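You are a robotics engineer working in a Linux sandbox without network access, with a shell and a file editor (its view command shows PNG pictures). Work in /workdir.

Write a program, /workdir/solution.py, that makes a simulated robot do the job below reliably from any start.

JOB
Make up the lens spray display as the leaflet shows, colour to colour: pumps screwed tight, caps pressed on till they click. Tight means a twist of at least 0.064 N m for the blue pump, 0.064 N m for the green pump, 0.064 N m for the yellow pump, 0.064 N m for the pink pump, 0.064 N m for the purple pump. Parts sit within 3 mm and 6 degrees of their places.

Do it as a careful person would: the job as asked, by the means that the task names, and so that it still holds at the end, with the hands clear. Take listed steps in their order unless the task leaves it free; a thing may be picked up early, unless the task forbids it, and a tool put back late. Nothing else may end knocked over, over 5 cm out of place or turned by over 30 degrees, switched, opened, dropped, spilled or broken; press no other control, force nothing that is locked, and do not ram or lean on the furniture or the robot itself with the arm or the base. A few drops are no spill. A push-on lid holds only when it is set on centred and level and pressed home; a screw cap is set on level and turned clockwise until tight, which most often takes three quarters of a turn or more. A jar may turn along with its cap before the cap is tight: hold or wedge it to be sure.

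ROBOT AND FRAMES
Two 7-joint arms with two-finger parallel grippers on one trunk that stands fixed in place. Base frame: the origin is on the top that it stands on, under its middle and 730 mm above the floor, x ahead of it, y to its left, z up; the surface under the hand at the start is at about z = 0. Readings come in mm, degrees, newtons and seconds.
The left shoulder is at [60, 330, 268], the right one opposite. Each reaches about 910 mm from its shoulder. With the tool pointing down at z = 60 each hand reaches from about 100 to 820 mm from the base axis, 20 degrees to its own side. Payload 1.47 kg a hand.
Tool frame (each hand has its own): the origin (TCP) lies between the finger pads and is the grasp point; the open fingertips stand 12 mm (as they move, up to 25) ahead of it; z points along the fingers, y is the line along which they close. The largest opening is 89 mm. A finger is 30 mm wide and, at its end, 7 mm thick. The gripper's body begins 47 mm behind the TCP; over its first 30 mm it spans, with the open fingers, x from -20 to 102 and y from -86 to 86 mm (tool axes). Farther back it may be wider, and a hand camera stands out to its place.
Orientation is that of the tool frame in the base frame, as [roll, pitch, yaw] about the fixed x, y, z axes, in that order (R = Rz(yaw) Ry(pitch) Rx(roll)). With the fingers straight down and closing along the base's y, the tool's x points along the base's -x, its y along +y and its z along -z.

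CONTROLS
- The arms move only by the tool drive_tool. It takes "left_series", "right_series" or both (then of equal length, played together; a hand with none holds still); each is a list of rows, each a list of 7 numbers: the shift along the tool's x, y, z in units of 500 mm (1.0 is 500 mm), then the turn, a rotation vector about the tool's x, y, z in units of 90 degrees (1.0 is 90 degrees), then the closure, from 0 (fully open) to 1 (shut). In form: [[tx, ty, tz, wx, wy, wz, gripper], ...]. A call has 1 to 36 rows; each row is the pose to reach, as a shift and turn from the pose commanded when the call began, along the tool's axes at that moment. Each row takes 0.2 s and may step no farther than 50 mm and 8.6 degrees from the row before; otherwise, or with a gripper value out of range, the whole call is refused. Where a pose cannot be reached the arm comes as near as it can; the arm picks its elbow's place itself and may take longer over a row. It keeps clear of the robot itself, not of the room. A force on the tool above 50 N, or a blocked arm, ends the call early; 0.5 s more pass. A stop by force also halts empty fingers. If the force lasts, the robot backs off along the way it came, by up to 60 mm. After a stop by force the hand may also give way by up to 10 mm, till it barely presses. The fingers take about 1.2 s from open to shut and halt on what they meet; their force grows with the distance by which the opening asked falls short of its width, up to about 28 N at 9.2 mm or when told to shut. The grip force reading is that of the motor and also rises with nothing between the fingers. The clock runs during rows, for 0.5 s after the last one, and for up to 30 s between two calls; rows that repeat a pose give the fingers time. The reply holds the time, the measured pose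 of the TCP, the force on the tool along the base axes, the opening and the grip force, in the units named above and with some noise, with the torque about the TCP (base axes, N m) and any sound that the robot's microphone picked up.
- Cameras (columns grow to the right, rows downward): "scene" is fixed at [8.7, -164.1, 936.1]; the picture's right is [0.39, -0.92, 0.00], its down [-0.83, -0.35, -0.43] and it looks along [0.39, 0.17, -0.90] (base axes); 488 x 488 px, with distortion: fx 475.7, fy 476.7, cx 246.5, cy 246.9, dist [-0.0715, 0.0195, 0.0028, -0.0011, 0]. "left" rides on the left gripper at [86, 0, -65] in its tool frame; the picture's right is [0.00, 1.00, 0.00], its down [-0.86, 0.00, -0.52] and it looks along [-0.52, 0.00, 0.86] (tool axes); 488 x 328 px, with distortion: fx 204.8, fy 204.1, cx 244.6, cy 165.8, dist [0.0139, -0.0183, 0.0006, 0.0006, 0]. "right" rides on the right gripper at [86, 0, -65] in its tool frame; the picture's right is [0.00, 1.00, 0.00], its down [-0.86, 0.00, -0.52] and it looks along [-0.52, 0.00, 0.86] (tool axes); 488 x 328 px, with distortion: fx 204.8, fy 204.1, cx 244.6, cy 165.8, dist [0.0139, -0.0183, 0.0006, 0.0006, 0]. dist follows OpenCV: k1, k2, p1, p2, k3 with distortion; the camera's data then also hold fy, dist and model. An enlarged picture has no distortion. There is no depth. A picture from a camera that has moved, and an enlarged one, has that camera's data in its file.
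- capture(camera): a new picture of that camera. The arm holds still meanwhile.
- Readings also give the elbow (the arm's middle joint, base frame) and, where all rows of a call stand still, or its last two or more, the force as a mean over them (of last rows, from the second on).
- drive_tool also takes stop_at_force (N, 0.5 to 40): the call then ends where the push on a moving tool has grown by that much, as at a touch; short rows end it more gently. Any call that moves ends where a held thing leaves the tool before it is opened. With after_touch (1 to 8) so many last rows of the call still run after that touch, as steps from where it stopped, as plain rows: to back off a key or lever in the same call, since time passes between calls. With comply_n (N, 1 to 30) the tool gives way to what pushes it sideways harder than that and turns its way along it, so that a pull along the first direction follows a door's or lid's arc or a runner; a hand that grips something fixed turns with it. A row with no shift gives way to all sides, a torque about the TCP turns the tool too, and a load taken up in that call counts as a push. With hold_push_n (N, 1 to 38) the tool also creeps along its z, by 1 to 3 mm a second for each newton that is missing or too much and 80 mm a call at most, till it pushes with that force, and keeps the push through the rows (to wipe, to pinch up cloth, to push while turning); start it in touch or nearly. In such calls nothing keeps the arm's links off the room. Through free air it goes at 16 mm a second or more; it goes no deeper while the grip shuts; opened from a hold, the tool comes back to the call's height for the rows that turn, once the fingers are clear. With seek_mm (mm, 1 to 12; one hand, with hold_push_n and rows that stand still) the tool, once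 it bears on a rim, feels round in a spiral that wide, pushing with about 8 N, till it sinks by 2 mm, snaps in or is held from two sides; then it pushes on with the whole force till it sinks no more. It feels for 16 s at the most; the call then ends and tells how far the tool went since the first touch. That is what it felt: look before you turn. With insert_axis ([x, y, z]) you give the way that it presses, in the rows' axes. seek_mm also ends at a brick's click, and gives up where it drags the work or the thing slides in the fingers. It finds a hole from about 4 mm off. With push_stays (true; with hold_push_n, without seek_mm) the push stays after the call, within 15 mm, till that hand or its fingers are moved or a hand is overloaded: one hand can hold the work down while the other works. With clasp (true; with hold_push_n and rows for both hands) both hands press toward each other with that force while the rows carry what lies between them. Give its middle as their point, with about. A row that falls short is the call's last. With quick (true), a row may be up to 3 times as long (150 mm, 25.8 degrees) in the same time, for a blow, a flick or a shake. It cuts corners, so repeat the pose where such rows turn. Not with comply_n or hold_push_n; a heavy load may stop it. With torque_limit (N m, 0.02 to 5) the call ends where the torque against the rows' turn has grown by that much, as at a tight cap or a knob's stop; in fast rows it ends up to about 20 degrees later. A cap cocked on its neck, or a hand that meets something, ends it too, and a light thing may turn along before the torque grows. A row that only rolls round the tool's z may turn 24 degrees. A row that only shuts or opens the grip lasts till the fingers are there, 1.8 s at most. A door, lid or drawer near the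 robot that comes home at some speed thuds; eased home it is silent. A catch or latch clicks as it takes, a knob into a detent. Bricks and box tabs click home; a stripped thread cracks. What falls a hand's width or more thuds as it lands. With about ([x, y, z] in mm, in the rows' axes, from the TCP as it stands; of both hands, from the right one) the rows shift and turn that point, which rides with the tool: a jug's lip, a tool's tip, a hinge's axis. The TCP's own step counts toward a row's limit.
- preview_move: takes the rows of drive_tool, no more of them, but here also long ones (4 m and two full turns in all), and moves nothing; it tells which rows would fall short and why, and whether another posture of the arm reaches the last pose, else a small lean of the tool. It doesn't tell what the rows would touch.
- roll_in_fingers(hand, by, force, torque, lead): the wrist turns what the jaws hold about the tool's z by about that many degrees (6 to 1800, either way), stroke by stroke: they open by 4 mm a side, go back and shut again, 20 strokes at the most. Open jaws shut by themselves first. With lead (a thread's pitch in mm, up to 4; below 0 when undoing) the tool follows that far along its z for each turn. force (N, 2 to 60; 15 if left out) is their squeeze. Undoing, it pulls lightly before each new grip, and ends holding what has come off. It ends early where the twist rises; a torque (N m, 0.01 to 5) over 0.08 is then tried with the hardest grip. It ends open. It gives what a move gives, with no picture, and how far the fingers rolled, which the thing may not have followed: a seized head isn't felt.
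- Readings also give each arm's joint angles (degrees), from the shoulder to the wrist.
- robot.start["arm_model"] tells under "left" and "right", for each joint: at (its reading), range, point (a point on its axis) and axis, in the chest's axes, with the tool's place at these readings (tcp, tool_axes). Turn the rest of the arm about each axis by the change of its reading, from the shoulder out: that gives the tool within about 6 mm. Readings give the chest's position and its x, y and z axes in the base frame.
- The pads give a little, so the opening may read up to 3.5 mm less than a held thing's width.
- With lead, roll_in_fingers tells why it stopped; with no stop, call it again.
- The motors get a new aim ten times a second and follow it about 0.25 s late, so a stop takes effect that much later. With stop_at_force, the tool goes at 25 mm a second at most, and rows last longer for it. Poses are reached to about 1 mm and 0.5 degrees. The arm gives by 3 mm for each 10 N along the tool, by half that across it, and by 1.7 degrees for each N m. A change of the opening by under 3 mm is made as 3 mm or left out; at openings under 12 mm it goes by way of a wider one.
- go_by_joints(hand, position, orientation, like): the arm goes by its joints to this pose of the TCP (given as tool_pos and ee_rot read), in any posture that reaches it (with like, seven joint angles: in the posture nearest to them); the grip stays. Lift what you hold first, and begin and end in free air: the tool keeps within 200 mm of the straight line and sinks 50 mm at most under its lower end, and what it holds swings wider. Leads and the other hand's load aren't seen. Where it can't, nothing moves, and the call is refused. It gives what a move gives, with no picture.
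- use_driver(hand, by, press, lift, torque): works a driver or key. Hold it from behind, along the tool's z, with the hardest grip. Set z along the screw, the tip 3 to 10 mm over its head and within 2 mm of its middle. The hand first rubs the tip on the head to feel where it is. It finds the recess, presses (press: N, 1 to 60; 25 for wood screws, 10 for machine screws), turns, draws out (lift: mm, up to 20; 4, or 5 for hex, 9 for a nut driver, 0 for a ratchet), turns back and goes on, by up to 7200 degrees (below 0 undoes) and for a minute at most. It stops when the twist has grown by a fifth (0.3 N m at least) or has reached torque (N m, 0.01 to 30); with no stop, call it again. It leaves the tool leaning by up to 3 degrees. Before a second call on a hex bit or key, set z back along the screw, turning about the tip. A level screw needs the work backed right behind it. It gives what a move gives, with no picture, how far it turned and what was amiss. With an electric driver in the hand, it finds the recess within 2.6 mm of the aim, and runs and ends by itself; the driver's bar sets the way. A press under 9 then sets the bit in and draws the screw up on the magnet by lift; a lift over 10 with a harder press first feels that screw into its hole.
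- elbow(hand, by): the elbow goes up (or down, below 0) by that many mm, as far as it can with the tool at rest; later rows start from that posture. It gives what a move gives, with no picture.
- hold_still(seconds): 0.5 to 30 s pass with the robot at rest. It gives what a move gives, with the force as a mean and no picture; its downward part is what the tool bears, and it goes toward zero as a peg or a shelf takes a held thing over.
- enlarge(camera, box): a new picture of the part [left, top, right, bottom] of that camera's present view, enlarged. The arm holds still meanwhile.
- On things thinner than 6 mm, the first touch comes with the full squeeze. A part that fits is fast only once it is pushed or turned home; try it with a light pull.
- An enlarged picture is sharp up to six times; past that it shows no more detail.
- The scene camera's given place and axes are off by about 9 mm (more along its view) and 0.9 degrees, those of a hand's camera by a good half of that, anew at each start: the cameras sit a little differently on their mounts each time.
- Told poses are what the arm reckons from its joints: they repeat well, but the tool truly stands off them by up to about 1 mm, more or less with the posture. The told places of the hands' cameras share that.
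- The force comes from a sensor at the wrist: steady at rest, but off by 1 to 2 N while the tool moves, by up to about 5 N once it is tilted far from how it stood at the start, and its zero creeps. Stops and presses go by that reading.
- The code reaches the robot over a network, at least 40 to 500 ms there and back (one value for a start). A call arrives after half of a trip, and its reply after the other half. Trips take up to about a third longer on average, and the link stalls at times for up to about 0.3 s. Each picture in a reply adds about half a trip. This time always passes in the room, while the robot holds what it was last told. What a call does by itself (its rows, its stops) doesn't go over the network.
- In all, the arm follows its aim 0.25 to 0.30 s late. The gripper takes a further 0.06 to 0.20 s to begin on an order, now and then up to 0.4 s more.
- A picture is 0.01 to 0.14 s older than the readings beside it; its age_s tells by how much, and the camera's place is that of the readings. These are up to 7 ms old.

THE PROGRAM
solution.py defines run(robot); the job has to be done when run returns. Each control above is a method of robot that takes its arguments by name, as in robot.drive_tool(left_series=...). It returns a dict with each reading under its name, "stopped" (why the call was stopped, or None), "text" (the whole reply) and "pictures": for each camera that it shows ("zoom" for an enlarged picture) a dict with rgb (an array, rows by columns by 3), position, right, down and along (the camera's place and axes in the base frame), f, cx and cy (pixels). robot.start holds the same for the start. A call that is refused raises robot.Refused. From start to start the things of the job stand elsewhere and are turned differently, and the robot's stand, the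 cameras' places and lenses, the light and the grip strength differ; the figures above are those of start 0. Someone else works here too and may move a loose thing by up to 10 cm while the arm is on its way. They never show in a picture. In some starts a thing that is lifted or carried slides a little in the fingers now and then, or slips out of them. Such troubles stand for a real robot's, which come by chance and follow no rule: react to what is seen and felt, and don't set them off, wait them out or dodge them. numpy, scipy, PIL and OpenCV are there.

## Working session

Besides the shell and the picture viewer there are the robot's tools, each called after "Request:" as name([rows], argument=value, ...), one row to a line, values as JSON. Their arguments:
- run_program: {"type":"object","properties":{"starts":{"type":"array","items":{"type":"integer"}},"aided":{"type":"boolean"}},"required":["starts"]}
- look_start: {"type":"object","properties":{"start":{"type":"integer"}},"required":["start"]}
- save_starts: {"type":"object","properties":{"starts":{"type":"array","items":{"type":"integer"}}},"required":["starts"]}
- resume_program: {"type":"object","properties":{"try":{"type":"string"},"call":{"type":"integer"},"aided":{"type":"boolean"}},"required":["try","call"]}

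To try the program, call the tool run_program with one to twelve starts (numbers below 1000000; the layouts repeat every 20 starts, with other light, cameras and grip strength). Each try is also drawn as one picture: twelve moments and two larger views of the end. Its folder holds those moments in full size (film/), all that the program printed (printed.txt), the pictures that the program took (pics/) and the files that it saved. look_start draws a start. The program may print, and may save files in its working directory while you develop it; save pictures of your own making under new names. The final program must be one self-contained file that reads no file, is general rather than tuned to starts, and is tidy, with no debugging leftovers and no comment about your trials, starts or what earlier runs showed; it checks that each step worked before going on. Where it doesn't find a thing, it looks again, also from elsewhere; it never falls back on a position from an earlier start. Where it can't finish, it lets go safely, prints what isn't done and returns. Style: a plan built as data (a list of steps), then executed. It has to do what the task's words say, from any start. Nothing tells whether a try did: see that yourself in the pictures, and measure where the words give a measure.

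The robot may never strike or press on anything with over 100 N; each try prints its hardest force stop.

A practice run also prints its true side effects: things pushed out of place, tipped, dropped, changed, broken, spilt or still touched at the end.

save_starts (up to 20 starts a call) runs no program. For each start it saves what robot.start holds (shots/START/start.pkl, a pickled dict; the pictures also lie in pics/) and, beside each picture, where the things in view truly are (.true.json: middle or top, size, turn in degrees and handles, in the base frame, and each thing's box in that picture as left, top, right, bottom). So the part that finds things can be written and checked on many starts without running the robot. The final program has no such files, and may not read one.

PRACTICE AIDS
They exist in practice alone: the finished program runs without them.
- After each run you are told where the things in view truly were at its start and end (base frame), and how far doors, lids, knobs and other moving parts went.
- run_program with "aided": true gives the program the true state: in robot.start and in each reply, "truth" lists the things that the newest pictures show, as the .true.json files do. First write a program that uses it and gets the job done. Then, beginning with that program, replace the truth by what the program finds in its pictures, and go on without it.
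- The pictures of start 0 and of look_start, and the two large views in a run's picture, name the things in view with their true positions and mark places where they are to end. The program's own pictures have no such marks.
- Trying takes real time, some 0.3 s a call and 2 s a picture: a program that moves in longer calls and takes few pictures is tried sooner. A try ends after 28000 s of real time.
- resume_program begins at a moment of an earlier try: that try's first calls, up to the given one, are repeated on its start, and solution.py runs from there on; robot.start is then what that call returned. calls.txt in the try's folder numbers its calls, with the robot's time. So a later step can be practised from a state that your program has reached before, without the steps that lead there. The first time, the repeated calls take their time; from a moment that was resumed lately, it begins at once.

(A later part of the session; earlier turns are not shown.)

Request:
run_program(starts=[111,95,96,98,99,100,101,102,103,117,131,108])

```text
start 111: the program ran to its end; ended at 1250 s after 560 calls; force stops 0; side effects: none; picture: runs/038_start111/film.png
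truly, at the start (base frame, mm): counter block middle [300.0, 57.0, 14.0], turned -91.0 degrees; blue bottle middle [256.0, 294.0, 39.0], turned -61.0 degrees; green bottle middle [170.0, -27.0, 39.0], turned 71.0 degrees; yellow bottle middle [394.0, 297.0, 39.0], turned 97.0 degrees; pink bottle middle [46.0, 238.0, 39.0], turned -43.0 degrees; purple bottle middle [88.0, 160.0, 39.0], turned -178.0 degrees; header card middle [336.0, -217.0, 83.0], turned 0.0 degrees; blue pump middle [337.0, -128.0, 12.0], turned -84.0 degrees; blue cap middle [227.0, 241.0, 12.0], turned 121.0 degrees; green pump middle [379.0, -306.0, 12.0], turned -56.0 degrees; green cap middle [211.0, -111.0, 12.0], turned 176.0 degrees; yellow pump middle [152.0, 103.0, 12.0], turned 17.0 degrees; yellow cap middle [307.0, 268.0, 12.0], turned 26.0 degrees; pink pump middle [141.0, 235.0, 12.0], turned -171.0 degrees; pink cap middle [224.0, -4.0, 12.0], turned 1.0 degrees; purple pump middle [411.0, 176.0, 12.0], turned -19.0 degrees
truly, at the end (base frame, mm): counter block middle [294.0, 58.0, 14.0], turned -91.0 degrees; blue bottle middle [285.0, 158.0, 47.0], turned -1.0 degrees; green bottle middle [283.0, 108.0, 47.0], turned -90.0 degrees; yellow bottle middle [282.0, 59.0, 47.0], turned -1.0 degrees; pink bottle middle [281.0, 8.0, 47.0], turned 90.0 degrees; purple bottle middle [280.0, -42.0, 47.0], turned 179.0 degrees; header card middle [321.0, 58.0, 88.0], turned 89.0 degrees; blue pump middle [285.0, 158.0, 67.0], turned 18.0 degrees; blue cap middle [285.0, 158.0, 102.0], turned -116.0 degrees; green pump middle [283.0, 108.0, 67.0], turned -44.0 degrees; green cap middle [283.0, 108.0, 102.0], turned -172.0 degrees; yellow pump middle [282.0, 59.0, 67.0], turned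 179.0 degrees; yellow cap middle [282.0, 59.0, 102.0], turned 18.0 degrees; pink pump middle [281.0, 8.0, 67.0], turned 149.0 degrees; pink cap middle [281.0, 8.0, 102.0], turned 10.0 degrees; purple pump middle [280.0, -42.0, 67.0], turned -179.0 degrees
 235  530.5 laid aside blue pump
 297  669.3 laid aside pink pump
 304  682.8 !! fit pump (pink pump) : the pink pump is not where it was
 305  687.3 slide [-24. -20.]
 335  749.8 laid aside purple pump
 514 1146.8 slide [23.5 18.3]
The display is made up.
calls 560 t 1249.4 cpu 87 seeks 1

start 95: the program ran to its end; ended at 942 s after 501 calls; force stops 0; side effects: none; picture: runs/038_start95/film.png
truly, at the start (base frame, mm): counter block middle [384.0, -121.0, 14.0], turned -88.0 degrees; blue bottle middle [311.0, 146.0, 39.0], turned -130.0 degrees; green bottle middle [267.0, 244.0, 39.0], turned 72.0 degrees; yellow bottle middle [125.0, 190.0, 39.0], turned -13.0 degrees; pink bottle middle [278.0, 32.0, 39.0], turned 154.0 degrees; purple bottle middle [145.0, 63.0, 39.0], turned 10.0 degrees; header card middle [437.0, -303.0, 83.0], turned 0.0 degrees; blue pump middle [303.0, 100.0, 12.0], turned 0.0 degrees; blue cap middle [127.0, -24.0, 12.0], turned 31.0 degrees; green pump middle [262.0, -99.0, 12.0], turned -98.0 degrees; green cap middle [309.0, -20.0, 12.0], turned -157.0 degrees; yellow pump middle [536.0, -126.0, 49.0], turned 57.0 degrees; yellow cap middle [249.0, -175.0, 12.0], turned 153.0 degrees; pink pump middle [213.0, 164.0, 12.0], turned 145.0 degrees; pink cap middle [460.0, -244.0, 12.0], turned 24.0 degrees; purple pump middle [458.0, 35.0, 12.0], turned 91.0 degrees
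truly, at the end (base frame, mm): counter block middle [384.0, -121.0, 14.0], turned -89.0 degrees; blue bottle middle [370.0, -21.0, 47.0], turned 92.0 degrees; green bottle middle [371.0, -71.0, 47.0], turned -88.0 degrees; yellow bottle middle [372.0, -121.0, 47.0], turned -178.0 degrees; pink bottle middle [374.0, -171.0, 47.0], turned 2.0 degrees; purple bottle middle [375.0, -221.0, 47.0], turned 92.0 degrees; header card middle [411.0, -119.0, 88.0], turned 92.0 degrees; blue pump middle [370.0, -21.0, 67.0], turned -133.0 degrees; blue cap middle [370.0, -21.0, 102.0], turned -64.0 degrees; green pump middle [371.0, -71.0, 67.0], turned -73.0 degrees; green cap middle [371.0, -71.0, 102.0], turned -93.0 degrees; yellow pump middle [372.0, -121.0, 67.0], turned -2.0 degrees; yellow cap middle [372.0, -121.0, 102.0], turned 111.0 degrees; pink pump middle [374.0, -171.0, 67.0], turned 168.0 degrees; pink cap middle [374.0, -171.0, 102.0], turned 155.0 degrees; purple pump middle [375.0, -221.0, 67.0], turned 152.0 degrees
 185  339.5 !! fit pump (green pump) : the fingers did not shut on the green pump as they should
 186  340.9 search ['green pump']
 196  357.8   watch green pump 0.61 6 [ -0.  -66.2 -41.8 -12.3   0.    0. ]  
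 339  644.9 !! fit pump (green pump) : the left arm cannot get there
 339  644.9 unload green pump
 497  929.9   top 0.94 0.14 None
The display is made up.
calls 501 t 941.6 cpu 83 seeks 3

start 96: the program ran to its end; ended at 988 s after 493 calls; force stops 0; side effects: none; picture: runs/038_start96/film.png
truly, at the start (base frame, mm): counter block middle [331.0, 2.0, 14.0], turned -91.0 degrees; blue bottle middle [382.0, 208.0, 39.0], turned 159.0 degrees; green bottle middle [220.0, -44.0, 39.0], turned -46.0 degrees; yellow bottle middle [317.0, 201.0, 39.0], turned 35.0 degrees; pink bottle middle [140.0, -32.0, 39.0], turned -172.0 degrees; purple bottle middle [202.0, 314.0, 39.0], turned -50.0 degrees; header card middle [399.0, -230.0, 83.0], turned -9.0 degrees; blue pump middle [454.0, 219.0, 12.0], turned 71.0 degrees; blue cap middle [112.0, 39.0, 12.0], turned 106.0 degrees; green pump middle [221.0, -196.0, 12.0], turned -22.0 degrees; green cap middle [256.0, 60.0, 12.0], turned -86.0 degrees; yellow pump middle [207.0, 37.0, 12.0], turned 101.0 degrees; yellow cap middle [199.0, -107.0, 12.0], turned -154.0 degrees; pink pump middle [408.0, -36.0, 12.0], turned 83.0 degrees; pink cap middle [209.0, 264.0, 12.0], turned -34.0 degrees; purple pump middle [235.0, 200.0, 12.0], turned -14.0 degrees
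truly, at the end (base frame, mm): counter block middle [331.0, 2.0, 14.0], turned -91.0 degrees; blue bottle middle [320.0, 102.0, 47.0], turned 1.0 degrees; green bottle middle [319.0, 52.0, 47.0], turned 180.0 degrees; yellow bottle middle [319.0, 3.0, 47.0], turned -90.0 degrees; pink bottle middle [318.0, -48.0, 47.0], turned 90.0 degrees; purple bottle middle [317.0, -97.0, 47.0], turned -1.0 degrees; header card middle [358.0, 2.0, 88.0], turned -91.0 degrees; blue pump middle [320.0, 102.0, 67.0], turned 91.0 degrees; blue cap middle [320.0, 102.0, 102.0], turned 91.0 degrees; green pump middle [319.0, 52.0, 67.0], turned -150.0 degrees; green cap middle [319.0, 52.0, 102.0], turned 71.0 degrees; yellow pump middle [319.0, 3.0, 67.0], turned 173.0 degrees; yellow cap middle [319.0, 3.0, 102.0], turned -19.0 degrees; pink pump middle [318.0, -48.0, 67.0], turned -178.0 degrees; pink cap middle [318.0, -48.0, 102.0], turned -90.0 degrees; purple pump middle [317.0, -97.0, 67.0], turned 44.0 degrees
 292  586.1 slide [48.  -0.2]
 403  817.5 !! press cap (pink cap) : the fingers did not shut on the pink cap as they should
 404  819.0 search ['pink cap']
 413  832.0   watch pink cap 0.82 6 [ 89.5 -15.6  -0.    0.    0.   35.4]  
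 446  901.8 slide [-48.6   1.2]
 489  974.7   top 0.94 0.13 None
The display is made up.
calls 493 t 987.7 cpu 79 seeks 0

start 98: the program ran to its end; ended at 1140 s after 491 calls; force stops 0; side effects: none; picture: runs/038_start98/film.png
truly, at the start (base frame, mm): counter block middle [389.0, 43.0, 14.0], turned -75.0 degrees; blue bottle middle [537.0, 190.0, 39.0], turned -111.0 degrees; green bottle middle [168.0, 7.0, 39.0], turned 27.0 degrees; yellow bottle middle [284.0, 131.0, 39.0], turned -11.0 degrees; pink bottle middle [266.0, 268.0, 39.0], turned -6.0 degrees; purple bottle middle [456.0, 240.0, 39.0], turned 58.0 degrees; header card middle [285.0, -221.0, 83.0], turned -31.0 degrees; blue pump middle [524.0, 295.0, 12.0], turned -2.0 degrees; blue cap middle [256.0, 217.0, 12.0], turned 51.0 degrees; green pump middle [263.0, -22.0, 12.0], turned -170.0 degrees; green cap middle [488.0, 342.0, 12.0], turned -145.0 degrees; yellow pump middle [541.0, -78.0, 11.0], turned 3.0 degrees; yellow cap middle [382.0, 263.0, 12.0], turned 70.0 degrees; pink pump middle [505.0, 130.0, 49.0], turned -90.0 degrees; pink cap middle [208.0, 234.0, 12.0], turned 74.0 degrees; purple pump middle [461.0, -170.0, 12.0], turned -109.0 degrees
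truly, at the end (base frame, mm): counter block middle [389.0, 43.0, 14.0], turned -75.0 degrees; blue bottle middle [352.0, 136.0, 47.0], turned 105.0 degrees; green bottle middle [365.0, 88.0, 47.0], turned -74.0 degrees; yellow bottle middle [378.0, 40.0, 47.0], turned -74.0 degrees; pink bottle middle [391.0, -9.0, 47.0], turned -74.0 degrees; purple bottle middle [404.0, -57.0, 47.0], turned 16.0 degrees; header card middle [416.0, 50.0, 88.0], turned -75.0 degrees; blue pump middle [352.0, 136.0, 67.0], turned -12.0 degrees; blue cap middle [352.0, 136.0, 102.0], turned -88.0 degrees; green pump middle [365.0, 88.0, 67.0], turned -28.0 degrees; green cap middle [365.0, 88.0, 102.0], turned -16.0 degrees; yellow pump middle [378.0, 40.0, 67.0], turned -179.0 degrees; yellow cap middle [378.0, 40.0, 102.0], turned -156.0 degrees; pink pump middle [391.0, -9.0, 67.0], turned 19.0 degrees; pink cap middle [391.0, -9.0, 102.0], turned 41.0 degrees; purple pump middle [404.0, -57.0, 67.0], turned -75.0 degrees
 292  680.8 slide [-16.1  40. ]
 369  859.8 !! press cap (green cap) : the fingers did not shut on the green cap as they should
 370  861.6 search ['green cap']
 379  875.6   watch green cap 0.69 6 [-80.4 -54.9   0.   -0.    0.  -22.7]  
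 446 1039.7 slide [ 14.8 -36.7]
 487 1122.0   top 0.94 0.05 None
The display is made up.
calls 491 t 1140.0 cpu 86 seeks 2

start 99: the program ran to its end; ended at 942 s after 498 calls; force stops 0; side effects: none; picture: runs/038_start99/film.png
truly, at the start (base frame, mm): counter block middle [346.0, -41.0, 14.0], turned -96.0 degrees; blue bottle middle [123.0, 179.0, 39.0], turned -99.0 degrees; green bottle middle [127.0, 60.0, 39.0], turned -78.0 degrees; yellow bottle middle [476.0, 250.0, 39.0], turned -140.0 degrees; pink bottle middle [219.0, 171.0, 39.0], turned -3.0 degrees; purple bottle middle [218.0, -15.0, 39.0], turned -69.0 degrees; header card middle [460.0, -254.0, 83.0], turned -5.0 degrees; blue pump middle [395.0, 150.0, 12.0], turned 90.0 degrees; blue cap middle [264.0, -42.0, 12.0], turned 7.0 degrees; green pump middle [297.0, -292.0, 12.0], turned -171.0 degrees; green cap middle [519.0, 158.0, 12.0], turned 115.0 degrees; yellow pump middle [449.0, -168.0, 12.0], turned -140.0 degrees; yellow cap middle [453.0, -100.0, 12.0], turned 132.0 degrees; pink pump middle [293.0, 151.0, 12.0], turned -90.0 degrees; pink cap middle [266.0, 58.0, 12.0], turned -179.0 degrees; purple pump middle [451.0, 37.0, 12.0], turned 80.0 degrees
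truly, at the end (base frame, mm): counter block middle [345.0, -41.0, 14.0], turned -96.0 degrees; blue bottle middle [344.0, 60.0, 47.0], turned 84.0 degrees; green bottle middle [339.0, 10.0, 47.0], turned 175.0 degrees; yellow bottle middle [334.0, -40.0, 47.0], turned 175.0 degrees; pink bottle middle [328.0, -89.0, 47.0], turned -96.0 degrees; purple bottle middle [323.0, -139.0, 47.0], turned 175.0 degrees; header card middle [373.0, -43.0, 88.0], turned -96.0 degrees; blue pump middle [344.0, 60.0, 67.0], turned 40.0 degrees; blue cap middle [344.0, 60.0, 102.0], turned -99.0 degrees; green pump middle [339.0, 10.0, 67.0], turned 160.0 degrees; green cap middle [339.0, 10.0, 102.0], turned 73.0 degrees; yellow pump middle [334.0, -40.0, 67.0], turned -170.0 degrees; yellow cap middle [334.0, -40.0, 102.0], turned -60.0 degrees; pink pump middle [328.0, -89.0, 67.0], turned -7.0 degrees; pink cap middle [328.0, -89.0, 102.0], turned -163.0 degrees; purple pump middle [323.0, -139.0, 67.0], turned 9.0 degrees
 317  609.0 laid aside purple pump
 323  614.7 !! fit pump (purple pump) : the purple pump is not where it was
 375  705.5 !! press cap (blue cap) : the fingers did not shut on the blue cap as they should
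 376  707.1 search ['blue cap']
 386  727.1   watch blue cap 0.74 6 [ 13.6 -91.7   0.    0.    0.   44.4]  
 494  930.8   top 0.94 0.08 None
The display is made up.
calls 498 t 942.2 cpu 84 seeks 1

start 100: the program ran to its end; ended at 975 s after 455 calls; force stops 0; side effects: none; picture: runs/038_start100/film.png
truly, at the start (base frame, mm): counter block middle [361.0, -54.0, 14.0], turned -88.0 degrees; blue bottle middle [372.0, 178.0, 39.0], turned -83.0 degrees; green bottle middle [171.0, 120.0, 39.0], turned 62.0 degrees; yellow bottle middle [462.0, 232.0, 39.0], turned -27.0 degrees; pink bottle middle [229.0, 27.0, 39.0], turned -25.0 degrees; purple bottle middle [105.0, 187.0, 39.0], turned -146.0 degrees; header card middle [407.0, -317.0, 83.0], turned -1.0 degrees; blue pump middle [481.0, 130.0, 12.0], turned -123.0 degrees; blue cap middle [254.0, -48.0, 12.0], turned 97.0 degrees; green pump middle [547.0, -130.0, 49.0], turned 108.0 degrees; green cap middle [578.0, 180.0, 12.0], turned 113.0 degrees; yellow pump middle [213.0, -240.0, 12.0], turned -111.0 degrees; yellow cap middle [285.0, 40.0, 12.0], turned -141.0 degrees; pink pump middle [434.0, -121.0, 12.0], turned 89.0 degrees; pink cap middle [379.0, -224.0, 12.0], turned 127.0 degrees; purple pump middle [273.0, -226.0, 12.0], turned -86.0 degrees
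truly, at the end (base frame, mm): counter block middle [360.0, -54.0, 14.0], turned -89.0 degrees; blue bottle middle [347.0, 46.0, 47.0], turned -178.0 degrees; green bottle middle [348.0, -4.0, 47.0], turned 2.0 degrees; yellow bottle middle [349.0, -54.0, 47.0], turned -178.0 degrees; pink bottle middle [349.0, -104.0, 47.0], turned -178.0 degrees; purple bottle middle [350.0, -154.0, 47.0], turned 91.0 degrees; header card middle [388.0, -53.0, 88.0], turned -89.0 degrees; blue pump middle [347.0, 46.0, 67.0], turned -133.0 degrees; blue cap middle [347.0, 46.0, 102.0], turned -129.0 degrees; green pump middle [348.0, -4.0, 67.0], turned 6.0 degrees; green cap middle [348.0, -4.0, 102.0], turned 110.0 degrees; yellow pump middle [349.0, -54.0, 67.0], turned -143.0 degrees; yellow cap middle [349.0, -54.0, 102.0], turned -102.0 degrees; pink pump middle [349.0, -104.0, 67.0], turned -133.0 degrees; pink cap middle [349.0, -104.0, 102.0], turned -125.0 degrees; purple pump middle [350.0, -154.0, 67.0], turned 171.0 degrees
 451  961.1   top 0.94 0.08 None
The display is made up.
calls 455 t 975.3 cpu 92 seeks 0

start 101: the program ran to its end; ended at 751 s after 371 calls; force stops 0; side effects: none; picture: runs/038_start101/film.png
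truly, at the start (base frame, mm): counter block middle [380.0, 20.0, 14.0], turned -90.0 degrees; blue bottle middle [191.0, 122.0, 39.0], turned -5.0 degrees; green bottle middle [530.0, 355.0, 39.0], turned -2.0 degrees; yellow bottle middle [462.0, 190.0, 39.0], turned 77.0 degrees; pink bottle middle [304.0, 272.0, 39.0], turned -84.0 degrees; purple bottle middle [129.0, 251.0, 39.0], turned 7.0 degrees; header card middle [363.0, -199.0, 83.0], turned -1.0 degrees; blue pump middle [421.0, 277.0, 12.0], turned -13.0 degrees; blue cap middle [189.0, 42.0, 12.0], turned -174.0 degrees; green pump middle [474.0, -274.0, 12.0], turned 160.0 degrees; green cap middle [458.0, -37.0, 12.0], turned 167.0 degrees; yellow pump middle [457.0, -93.0, 12.0], turned 63.0 degrees; yellow cap middle [379.0, -136.0, 12.0], turned -88.0 degrees; pink pump middle [283.0, -49.0, 12.0], turned -96.0 degrees; pink cap middle [306.0, 111.0, 12.0], turned -148.0 degrees; purple pump middle [252.0, -131.0, 12.0], turned 161.0 degrees
truly, at the end (base frame, mm): counter block middle [375.0, 25.0, 14.0], turned -90.0 degrees; blue bottle middle [364.0, 125.0, 47.0], turned -90.0 degrees; green bottle middle [363.0, 75.0, 47.0], turned 1.0 degrees; yellow bottle middle [363.0, 25.0, 47.0], turned -90.0 degrees; pink bottle middle [362.0, -25.0, 47.0], turned -179.0 degrees; purple bottle middle [362.0, -75.0, 47.0], turned -179.0 degrees; header card middle [401.0, 25.0, 88.0], turned 90.0 degrees; blue pump middle [421.0, 277.0, 12.0], turned -13.0 degrees; blue cap middle [189.0, 42.0, 12.0], turned -174.0 degrees; green pump middle [363.0, 75.0, 67.0], turned 169.0 degrees; green cap middle [363.0, 75.0, 102.0], turned -122.0 degrees; yellow pump middle [457.0, -93.0, 12.0], turned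 63.0 degrees; yellow cap middle [379.0, -136.0, 12.0], turned -88.0 degrees; pink pump middle [362.0, -25.0, 67.0], turned -163.0 degrees; pink cap middle [306.0, 111.0, 12.0], turned -148.0 degrees; purple pump middle [362.0, -75.0, 67.0], turned 152.0 degrees
  36   47.5 search ['blue pump']
 160  307.2 search ['blue pump']
 300  580.0 !! fit pump (blue pump) : no hand can get at the blue pump
 300  580.0 !! fit pump (yellow pump) : no hand can get at the yellow pump
 300  580.0 !! fit pump (blue pump) : no hand can get at the blue pump
 300  580.0 !! fit pump (yellow pump) : no hand can get at the yellow pump
Not done: fit pump (blue pump), since no hand can get at the blue pump.
Not done: fit pump (yellow pump), since no hand can get at the yellow pump.
Not done: press cap (blue cap), since its pump is not screwed on.
Not done: press cap (yellow cap), since its pump is not screwed on.
Not done: press cap (pink cap), since no hand can get at the pink cap.
Not done: press cap (purple cap), since no hand can get at the purple cap.
calls 371 t 751.2 cpu 153 seeks 1

start 102: the program ran to its end; ended at 987 s after 481 calls; force stops 0; side effects: none; picture: runs/038_start102/film.png
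truly, at the start (base frame, mm): counter block middle [330.0, -30.0, 14.0], turned -90.0 degrees; blue bottle middle [401.0, 178.0, 39.0], turned 44.0 degrees; green bottle middle [108.0, 142.0, 39.0], turned -178.0 degrees; yellow bottle middle [348.0, 221.0, 39.0], turned -76.0 degrees; pink bottle middle [445.0, 262.0, 39.0], turned 110.0 degrees; purple bottle middle [246.0, 195.0, 39.0], turned -147.0 degrees; header card middle [330.0, -253.0, 83.0], turned 0.0 degrees; blue pump middle [156.0, 211.0, 12.0], turned -24.0 degrees; blue cap middle [436.0, -311.0, 12.0], turned 51.0 degrees; green cap middle [281.0, -195.0, 12.0], turned 25.0 degrees; yellow pump middle [234.0, -15.0, 12.0], turned 3.0 degrees; yellow cap middle [243.0, 59.0, 12.0], turned -6.0 degrees; pink pump middle [410.0, 94.0, 12.0], turned -69.0 degrees; pink cap middle [154.0, -59.0, 12.0], turned 90.0 degrees; purple pump middle [106.0, -30.0, 12.0], turned -89.0 degrees; purple cap middle [164.0, 289.0, 12.0], turned 177.0 degrees
truly, at the end (base frame, mm): counter block middle [329.0, -30.0, 14.0], turned -90.0 degrees; blue bottle middle [318.0, 71.0, 47.0], turned -90.0 degrees; green bottle middle [318.0, 20.0, 47.0], turned 0.0 degrees; yellow bottle middle [318.0, -30.0, 47.0], turned 179.0 degrees; pink bottle middle [317.0, -79.0, 47.0], turned 0.0 degrees; purple bottle middle [317.0, -130.0, 47.0], turned -90.0 degrees; header card middle [356.0, -30.0, 88.0], turned 89.0 degrees; blue pump middle [318.0, 71.0, 67.0], turned 135.0 degrees; blue cap middle [318.0, 71.0, 102.0], turned -55.0 degrees; green pump middle [318.0, 20.0, 67.0], turned -134.0 degrees; green cap middle [318.0, 20.0, 102.0], turned 93.0 degrees; yellow pump middle [318.0, -30.0, 67.0], turned -165.0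 degrees; yellow cap middle [318.0, -30.0, 102.0], turned -69.0 degrees; pink pump middle [317.0, -79.0, 67.0], turned 179.0 degrees; pink cap middle [317.0, -79.0, 102.0], turned 171.0 degrees; purple pump middle [317.0, -130.0, 67.0], turned -179.0 degrees
 301  616.1 slide [  7.9 -60. ]
 438  893.6 slide [-11.   56.9]
 477  973.9   top 0.94 0.19 None
The display is made up.
calls 481 t 986.5 cpu 83 seeks 2

start 103: the program ran to its end; ended at 1008 s after 505 calls; force stops 0; side effects: none; picture: runs/038_start103/film.png
truly, at the start (base frame, mm): counter block middle [330.0, 20.0, 14.0], turned -90.0 degrees; blue bottle middle [387.0, 279.0, 39.0], turned 5.0 degrees; green bottle middle [115.0, 129.0, 39.0], turned 51.0 degrees; yellow bottle middle [364.0, 226.0, 39.0], turned -116.0 degrees; pink bottle middle [147.0, 270.0, 39.0], turned 3.0 degrees; purple bottle middle [218.0, 225.0, 39.0], turned -178.0 degrees; header card middle [336.0, -229.0, 83.0], turned 5.0 degrees; blue pump middle [135.0, 1.0, 12.0], turned 93.0 degrees; blue cap middle [397.0, 86.0, 12.0], turned 85.0 degrees; green pump middle [191.0, -3.0, 12.0], turned 120.0 degrees; green cap middle [190.0, 69.0, 12.0], turned -118.0 degrees; yellow pump middle [468.0, 229.0, 12.0], turned -86.0 degrees; yellow cap middle [259.0, -25.0, 12.0], turned -135.0 degrees; pink pump middle [213.0, 132.0, 12.0], turned -26.0 degrees; pink cap middle [80.0, -135.0, 12.0], turned 27.0 degrees; purple pump middle [411.0, -128.0, 12.0], turned -84.0 degrees
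truly, at the end (base frame, mm): counter block middle [330.0, 21.0, 14.0], turned -90.0 degrees; blue bottle middle [318.0, 120.0, 47.0], turned -90.0 degrees; green bottle middle [318.0, 71.0, 47.0], turned -89.0 degrees; yellow bottle middle [318.0, 21.0, 47.0], turned 180.0 degrees; pink bottle middle [317.0, -29.0, 47.0], turned 0.0 degrees; purple bottle middle [318.0, -79.0, 47.0], turned 0.0 degrees; header card middle [356.0, 21.0, 88.0], turned 90.0 degrees; blue pump middle [318.0, 120.0, 67.0], turned 27.0 degrees; blue cap middle [318.0, 120.0, 102.0], turned 73.0 degrees; green pump middle [318.0, 71.0, 67.0], turned -88.0 degrees; green cap middle [318.0, 71.0, 102.0], turned 147.0 degrees; yellow pump middle [318.0, 21.0, 67.0], turned -151.0 degrees; yellow cap middle [318.0, 21.0, 102.0], turned 5.0 degrees; pink pump middle [317.0, -29.0, 67.0], turned 177.0 degrees; pink cap middle [317.0, -29.0, 102.0], turned -70.0 degrees; purple pump middle [318.0, -79.0, 67.0], turned -163.0 degrees
 132  247.1 !! fit pump (blue pump) : the fingers did not shut on the blue pump as they should
 133  248.6 search ['blue pump']
 142  261.7   watch blue pump 0.66 6 [ -3.7  29.7 -88.5  10.1  14.6   1.3]  
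 288  560.9 laid aside blue pump
 347  689.1 laid aside pink pump
 501  995.6   top 0.92 1.13 None
The display is made up.
calls 505 t 1008.0 cpu 86 seeks 0

start 117: the program ran to its end; ended at 1060 s after 460 calls; force stops 0; side effects: none; picture: runs/038_start117/film.png
truly, at the start (base frame, mm): counter block middle [376.0, -64.0, 14.0], turned -90.0 degrees; blue bottle middle [203.0, 74.0, 39.0], turned -10.0 degrees; green bottle middle [261.0, 21.0, 39.0], turned 170.0 degrees; yellow bottle middle [376.0, 146.0, 39.0], turned -55.0 degrees; pink bottle middle [276.0, -129.0, 39.0], turned 72.0 degrees; purple bottle middle [167.0, 220.0, 39.0], turned -170.0 degrees; header card middle [380.0, -303.0, 83.0], turned 0.0 degrees; blue pump middle [544.0, -250.0, 12.0], turned 97.0 degrees; blue cap middle [230.0, -43.0, 12.0], turned 38.0 degrees; green pump middle [199.0, -331.0, 12.0], turned -20.0 degrees; green cap middle [308.0, 79.0, 12.0], turned -10.0 degrees; yellow pump middle [443.0, 220.0, 12.0], turned 23.0 degrees; yellow cap middle [184.0, -249.0, 12.0], turned -125.0 degrees; pink pump middle [498.0, 122.0, 12.0], turned 102.0 degrees; pink cap middle [294.0, -40.0, 12.0], turned 104.0 degrees; purple pump middle [310.0, -245.0, 12.0], turned -171.0 degrees
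truly, at the end (base frame, mm): counter block middle [376.0, -64.0, 14.0], turned -90.0 degrees; blue bottle middle [365.0, 36.0, 47.0], turned -179.0 degrees; green bottle middle [365.0, -14.0, 47.0], turned 1.0 degrees; yellow bottle middle [364.0, -64.0, 47.0], turned -89.0 degrees; pink bottle middle [364.0, -114.0, 47.0], turned -89.0 degrees; purple bottle middle [364.0, -164.0, 47.0], turned 90.0 degrees; header card middle [403.0, -64.0, 88.0], turned 90.0 degrees; blue pump middle [365.0, 36.0, 67.0], turned 91.0 degrees; blue cap middle [365.0, 36.0, 102.0], turned 162.0 degrees; green pump middle [365.0, -14.0, 67.0], turned -150.0 degrees; green cap middle [365.0, -14.0, 102.0], turned 26.0 degrees; yellow pump middle [364.0, -64.0, 67.0], turned -179.0 degrees; yellow cap middle [364.0, -64.0, 102.0], turned -63.0 degrees; pink pump middle [364.0, -114.0, 67.0], turned 166.0 degrees; pink cap middle [364.0, -114.0, 102.0], turned 30.0 degrees; purple pump middle [364.0, -164.0, 67.0], turned 150.0 degrees
 456 1045.0   top 0.94 0.21 None
The display is made up.
calls 460 t 1059.4 cpu 78 seeks 1

start 131: the program ran to its end; ended at 1261 s after 577 calls; force stops 0; side effects: none; picture: runs/038_start131/film.png
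truly, at the start (base frame, mm): counter block middle [300.0, 57.0, 14.0], turned -91.0 degrees; blue bottle middle [256.0, 294.0, 39.0], turned -61.0 degrees; green bottle middle [170.0, -27.0, 39.0], turned 71.0 degrees; yellow bottle middle [394.0, 297.0, 39.0], turned 97.0 degrees; pink bottle middle [46.0, 238.0, 39.0], turned -43.0 degrees; purple bottle middle [88.0, 160.0, 39.0], turned -178.0 degrees; header card middle [336.0, -217.0, 83.0], turned 0.0 degrees; blue pump middle [337.0, -128.0, 12.0], turned -84.0 degrees; blue cap middle [227.0, 241.0, 12.0], turned 121.0 degrees; green cap middle [211.0, -111.0, 12.0], turned 176.0 degrees; yellow pump middle [152.0, 103.0, 12.0], turned 17.0 degrees; yellow cap middle [307.0, 268.0, 12.0], turned 26.0 degrees; pink pump middle [141.0, 235.0, 12.0], turned -171.0 degrees; pink cap middle [224.0, -4.0, 12.0], turned 1.0 degrees; purple pump middle [411.0, 176.0, 12.0], turned -19.0 degrees; purple cap middle [144.0, 164.0, 12.0], turned 165.0 degrees
truly, at the end (base frame, mm): counter block middle [299.0, 57.0, 14.0], turned -91.0 degrees; blue bottle middle [289.0, 157.0, 47.0], turned -90.0 degrees; green bottle middle [288.0, 107.0, 47.0], turned -1.0 degrees; yellow bottle middle [287.0, 57.0, 47.0], turned -1.0 degrees; pink bottle middle [286.0, 7.0, 47.0], turned -1.0 degrees; purple bottle middle [284.0, -43.0, 47.0], turned -1.0 degrees; header card middle [325.0, 57.0, 88.0], turned 89.0 degrees; blue pump middle [289.0, 157.0, 67.0], turned 75.0 degrees; blue cap middle [289.0, 157.0, 102.0], turned -65.0 degrees; green pump middle [288.0, 107.0, 67.0], turned -135.0 degrees; green cap middle [288.0, 107.0, 102.0], turned -63.0 degrees; yellow pump middle [287.0, 57.0, 67.0], turned -151.0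 degrees; yellow cap middle [287.0, 57.0, 102.0], turned 31.0 degrees; pink pump middle [286.0, 7.0, 67.0], turned 177.0 degrees; pink cap middle [286.0, 7.0, 102.0], turned 28.0 degrees; purple pump middle [284.0, -43.0, 67.0], turned -150.0 degrees
  98  209.3 !! seat bottle (pink bottle) : the hand did not get down to the pink bottle
  99  211.3 search ['pink bottle']
 135  281.8 !! seat bottle (pink bottle) : the hand did not get down to the pink bottle
 136  283.5 search ['pink bottle']
 269  567.8 laid aside blue pump
 328  699.6 laid aside pink pump
The display is made up.
calls 577 t 1261.0 cpu 93 seeks 1

start 108: the program ran to its end; ended at 915 s after 467 calls; force stops 0; side effects: none; picture: runs/038_start108/film.png
truly, at the start (base frame, mm): counter block middle [336.0, -18.0, 14.0], turned 80.0 degrees; blue bottle middle [277.0, 159.0, 39.0], turned -56.0 degrees; green bottle middle [216.0, 45.0, 39.0], turned -68.0 degrees; yellow bottle middle [425.0, 292.0, 39.0], turned 169.0 degrees; pink bottle middle [179.0, 168.0, 39.0], turned 11.0 degrees; purple bottle middle [395.0, 192.0, 39.0], turned 155.0 degrees; header card middle [345.0, -217.0, 83.0], turned -2.0 degrees; blue pump middle [479.0, 26.0, 49.0], turned -74.0 degrees; blue cap middle [442.0, 74.0, 12.0], turned -125.0 degrees; green pump middle [222.0, -33.0, 12.0], turned -58.0 degrees; green cap middle [91.0, 186.0, 12.0], turned -6.0 degrees; yellow pump middle [441.0, -82.0, 12.0], turned -34.0 degrees; yellow cap middle [479.0, -161.0, 12.0], turned -22.0 degrees; pink pump middle [325.0, 276.0, 12.0], turned 155.0 degrees; pink cap middle [111.0, 27.0, 12.0], turned -170.0 degrees; purple pump middle [496.0, 232.0, 12.0], turned 136.0 degrees
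truly, at the end (base frame, mm): counter block middle [336.0, -17.0, 14.0], turned 80.0 degrees; blue bottle middle [330.0, -117.0, 47.0], turned -11.0 degrees; green bottle middle [339.0, -68.0, 47.0], turned 81.0 degrees; yellow bottle middle [348.0, -20.0, 47.0], turned -100.0 degrees; pink bottle middle [356.0, 30.0, 47.0], turned -9.0 degrees; purple bottle middle [366.0, 79.0, 47.0], turned 171.0 degrees; header card middle [309.0, -14.0, 88.0], turned 80.0 degrees; blue pump middle [330.0, -117.0, 67.0], turned -155.0 degrees; blue cap middle [330.0, -117.0, 102.0], turned -2.0 degrees; green pump middle [339.0, -68.0, 67.0], turned 142.0 degrees; green cap middle [339.0, -68.0, 102.0], turned 157.0 degrees; yellow pump middle [348.0, -20.0, 67.0], turned 156.0 degrees; yellow cap middle [348.0, -20.0, 102.0], turned 0.0 degrees; pink pump middle [356.0, 30.0, 67.0], turned 68.0 degrees; pink cap middle [356.0, 30.0, 102.0], turned -44.0 degrees; purple pump middle [366.0, 79.0, 67.0], turned 126.0 degrees
 310  610.9 laid aside yellow pump
 463  905.5   top 0.89 0.37 None
The display is made up.
calls 467 t 915.2 cpu 87 seeks 1
```

```bash
cd /workdir && cat dev/tr.sh dev/trace.py dev/bench_of.py && cat runs/038_start101/printed.txt | head -60 && ls runs/038_start101
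```

```text
# usage: tr.sh run from to [width]
sed 's/the commanded pose.*//; s/the force on the tool changed by as much as was asked/force/; s/stopped in row/st/; s/{.stop_at_force.: \([0-9.]*\)}/f\1/; s/ (left hand)//; s/ (right hand)//' /workdir/runs/$1/trace.txt | awk -v a=$2 -v b=$3 '$1>=a && $1<=b' | cut -c1-${4:-170}


# ================= development trace
import pickle,time,traceback
np.set_printoptions(precision=1,suppress=True,linewidth=250)
LOG=[];NOTES=[];PR=[];TR=[];TRUTH={};NOW=[0]
def T(*a): TR.append(f'{len(LOG)+1:4d} {NOW[0]:6.1f} '+' '.join(f'{x:.2f}' if isinstance(x,(float,np.floating)) else str(x) for x in a))
def P(*a): T(*a);print(TR[-1][:110]) if len(PR)<6 else 0;PR.append(0)
def six(D): return np.r_[D[:3,3],rotvec(D)]
_call=Link.call
def _c(self,control,**k):
    if NOW[0]>LIMIT or len(LOG)>1500 or time.process_time()-C0>CPU: raise SystemError('limit')
    try: r=_call(self,control,**k)
    except Trouble as e: LOG.append((control,k,str(e)));T('REFUSED',str(e)[:200]);raise
    LOG.append((control,k,{a:({c:{x:y for x,y in p.items() if x!='rgb'} for c,p in b.items()} if a=='pictures' else b) for a,b in r.items()}))
    NOW[0]=r.get('t',NOW[0])
    for t in r.get('truth',[]): TRUTH[t['name']]=t
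    if 'left_tool_pos' in r:
        h=k.get('hand') or ('left' if 'left_series' in k else 'right')
        extra=[l for l in r['text'].split('\n') if not l.startswith(('left_','right_','chest','t:')) and 'joints allow' not in l]
        if extra or 'hold_push_n' in k or 'stop_at_force' in k: T('   ',h[0],control[:5],{a:b for a,b in k.items() if 'series' not in a and a not in('position','orientation','like','insert_axis','hand')},np.array(r[h+'_tool_pos']),'w',r[h+'_gripper_width'],'F',np.array(r[h+'_contact_force']),'M',r[h+'_moment'],[e[:150] for e in extra])
    return r
Link.call=_c
def _wrap(owner,name,pre=None,post=None):
    f=owner[name] if isinstance(owner,dict) else getattr(owner,name)
    def w(*a,**k):
        s=pre(*a) if pre else None
        r=f(*a,**k)
        if post: post(r,s,*a)
        return r
    w.__name__=name
    if isinstance(owner,dict): owner[name]=w
    else: setattr(owner,name,w)
G_=globals()
def err(t,pose=None):
    pose=t.pose if pose is None else pose
    n={'block':'counter block','card':'header card','holder':'pump holder'}.get(t.kind,str(t))
    if n not in TRUTH or pose is None: return ''
    return 'err '+str(apply(pose,[0,0,dict(bottle=38.5,pump=-7.25,cap=12,block=14,card=80,holder=28)[t.kind]])-TRUTH[n]['centre'])+f' tilt {lean(pose):.0f}/{TRUTH[n]["tilt"]}'
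lam=lambda Q:round(float(np.degrees(np.arccos(np.clip(-Q[2,2],-1,1)))))
_wrap(G_,'take',lambda b,w,t,*o:T('TAKE',t,w.hand.name,'lean',lam(t.pose@w.grasp),lam(w.goal@w.grasp),'at',t.pose[:3,3]),lambda r,s,b,w,t,*o:T('  gripped',w.hand.width,six(inverse(w.grasp)@w.hand.grasp)))
def _rf(r,s,b,t,v,*a):
    d=six(inverse(s)@t.pose) if s is not None and t.pose is not None else np.zeros(6)
    if not a or r<.4 or abs(d[:3]).max()>2.5: (P if s is not None and (t.lost or abs(d[:3]).max()>10) else T)('  refind' if not a else '  watch',t,r,len(v),d,'LOST'*int(t.lost),err(t))
_wrap(Bench,'refind',lambda b,t,*a:t.pose,_rf)
def _ih(r,s,v,p,tool,g,sol):
    NOTES.append(dict(i=len(LOG),n=4,kind=p.kind,colour=p.colour,tool=tool,grasp=g,solids=sol))
    (T if r is g else P)('  in hand',p,'same' if r is g else six(inverse(r)@g),err(p,tool@inverse(r)))
_wrap(G_,'match_in_hand',None,_ih)
_wrap(G_,'sight_block',None,lambda r,s,b,h,v:T('  sight',six(inverse(b.block.pose)@r)))
_wrap(G_,'offset_from',None,lambda r,s,b,v,bp,p:T('  offset',p,r[0],r[1],TRUTH.get(str(p),{}).get('centre'),TRUTH.get(str(p),{}).get('tilt')))
_wrap(G_,'unload',lambda b,h:P('unload',h.load))
_wrap(G_,'lay_aside',None,lambda r,s,b,p,*a:r and P('laid aside',p))
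_wrap(G_,'slide_holder',lambda b,g:P('slide',(g-b.holder.pose)[:2,3]))
_wrap(G_,'screwing_stroke',None,lambda r,s,b,p:T('SCREW',p,r[0].name,r[2]))
_wrap(Bench,'search',lambda b,w:P('search',[str(t) for t in w]))
_wrap(G_,'recover',lambda b:T('recover'))
_plan=make_plan
def make_plan(b):
    plan=_plan(b)
    def mk(f,s):
        def a(*x):
            T('STEP',s,s.tries)
            try: f(*x)
            except Trouble as e: (T if 'hard to get' in str(e) else P)('!!',s,':',e);raise
            finally: _save()
        a.__name__=f.__name__;return a
    for s in plan: s.action=mk(s.action,s)
    return [s for s in plan if s.stage<=LAST]
LIMIT=1300;LAST=99;CPU=450;C0=time.process_time()
def _save(): open('trace.txt','w').write('\n'.join(TR)+'\n')
_run=run
def run(robot):
    t0=time.process_time()
    try: _run(robot)
    except SystemError: print('LIMIT')
    except Exception: print(traceback.format_exc()[-900:])
    finally:
        seeks=sum('seek_mm' in k for _,k,_ in LOG);print('calls',len(LOG),'t',NOW[0],'cpu',round(time.process_time()-t0),'seeks',seeks)
        _save();pickle.dump(NOTES,open('notes.pkl','wb'));pickle.dump([('start',{},{a:b for a,b in robot.start.items() if a!='pictures'})]+LOG,open('log.pkl','wb'))
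_wrap(G_,'square_card',lambda h,p:h.grasp,lambda r,s,h,p:T('  squared',six(h.grasp@inverse(s)),TRUTH.get('header card')))
_wrap(G_,'sight_card',lambda h,v:h.grasp,lambda r,s,h,v:T('  corner',six(s@inverse(h.grasp)),err(h.load,h.load_pose)))
_wrap(G_,'leave_upright',None,lambda r,s,h:T('  left',h.width))
_wrap(G_,'match',None,lambda r,s,v,e,*a:e is CARD_TOP and P('  top',r[0],lean(r[1]),TRUTH.get('header card',{}).get('tilt')))
"""a Bench as it stood after the survey of a traced run"""
exec(open('/workdir/dev/rep.py').read())
from fake import Fake
import copy,warnings;warnings.simplefilter('ignore')
def bench_of(d):
    L=runlog(d);H={n:FH(n) for n in HANDS};V=[view_at(d,L,i,H) for i in shots(L)[:24]]
    F=Fake(globals(),copy.deepcopy(L[0][2]));b=Bench(F);keep=Bench.tour
    Bench.tour=lambda s:[V];survey(b);Bench.tour=keep
    for h in b.hands: h.mount=H[h.name].mount;F.set(h.name,h.parking)
    b.link.reading=dict(F.r);return b,F
  36   47.5 search ['blue pump']
 160  307.2 search ['blue pump']
 300  580.0 !! fit pump (blue pump) : no hand can get at the blue pump
 300  580.0 !! fit pump (yellow pump) : no hand can get at the yellow pump
 300  580.0 !! fit pump (blue pump) : no hand can get at the blue pump
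 300  580.0 !! fit pump (yellow pump) : no hand can get at the yellow pump
Not done: fit pump (blue pump), since no hand can get at the blue pump.
Not done: fit pump (yellow pump), since no hand can get at the yellow pump.
Not done: press cap (blue cap), since its pump is not screwed on.
Not done: press cap (yellow cap), since its pump is not screwed on.
Not done: press cap (pink cap), since no hand can get at the pink cap.
Not done: press cap (purple cap), since no hand can get at the purple cap.
calls 371 t 751.2 cpu 153 seeks 1
calls.txt
film
film.png
log.pkl
notes.pkl
pics
printed.txt
solution.py
trace.txt
```

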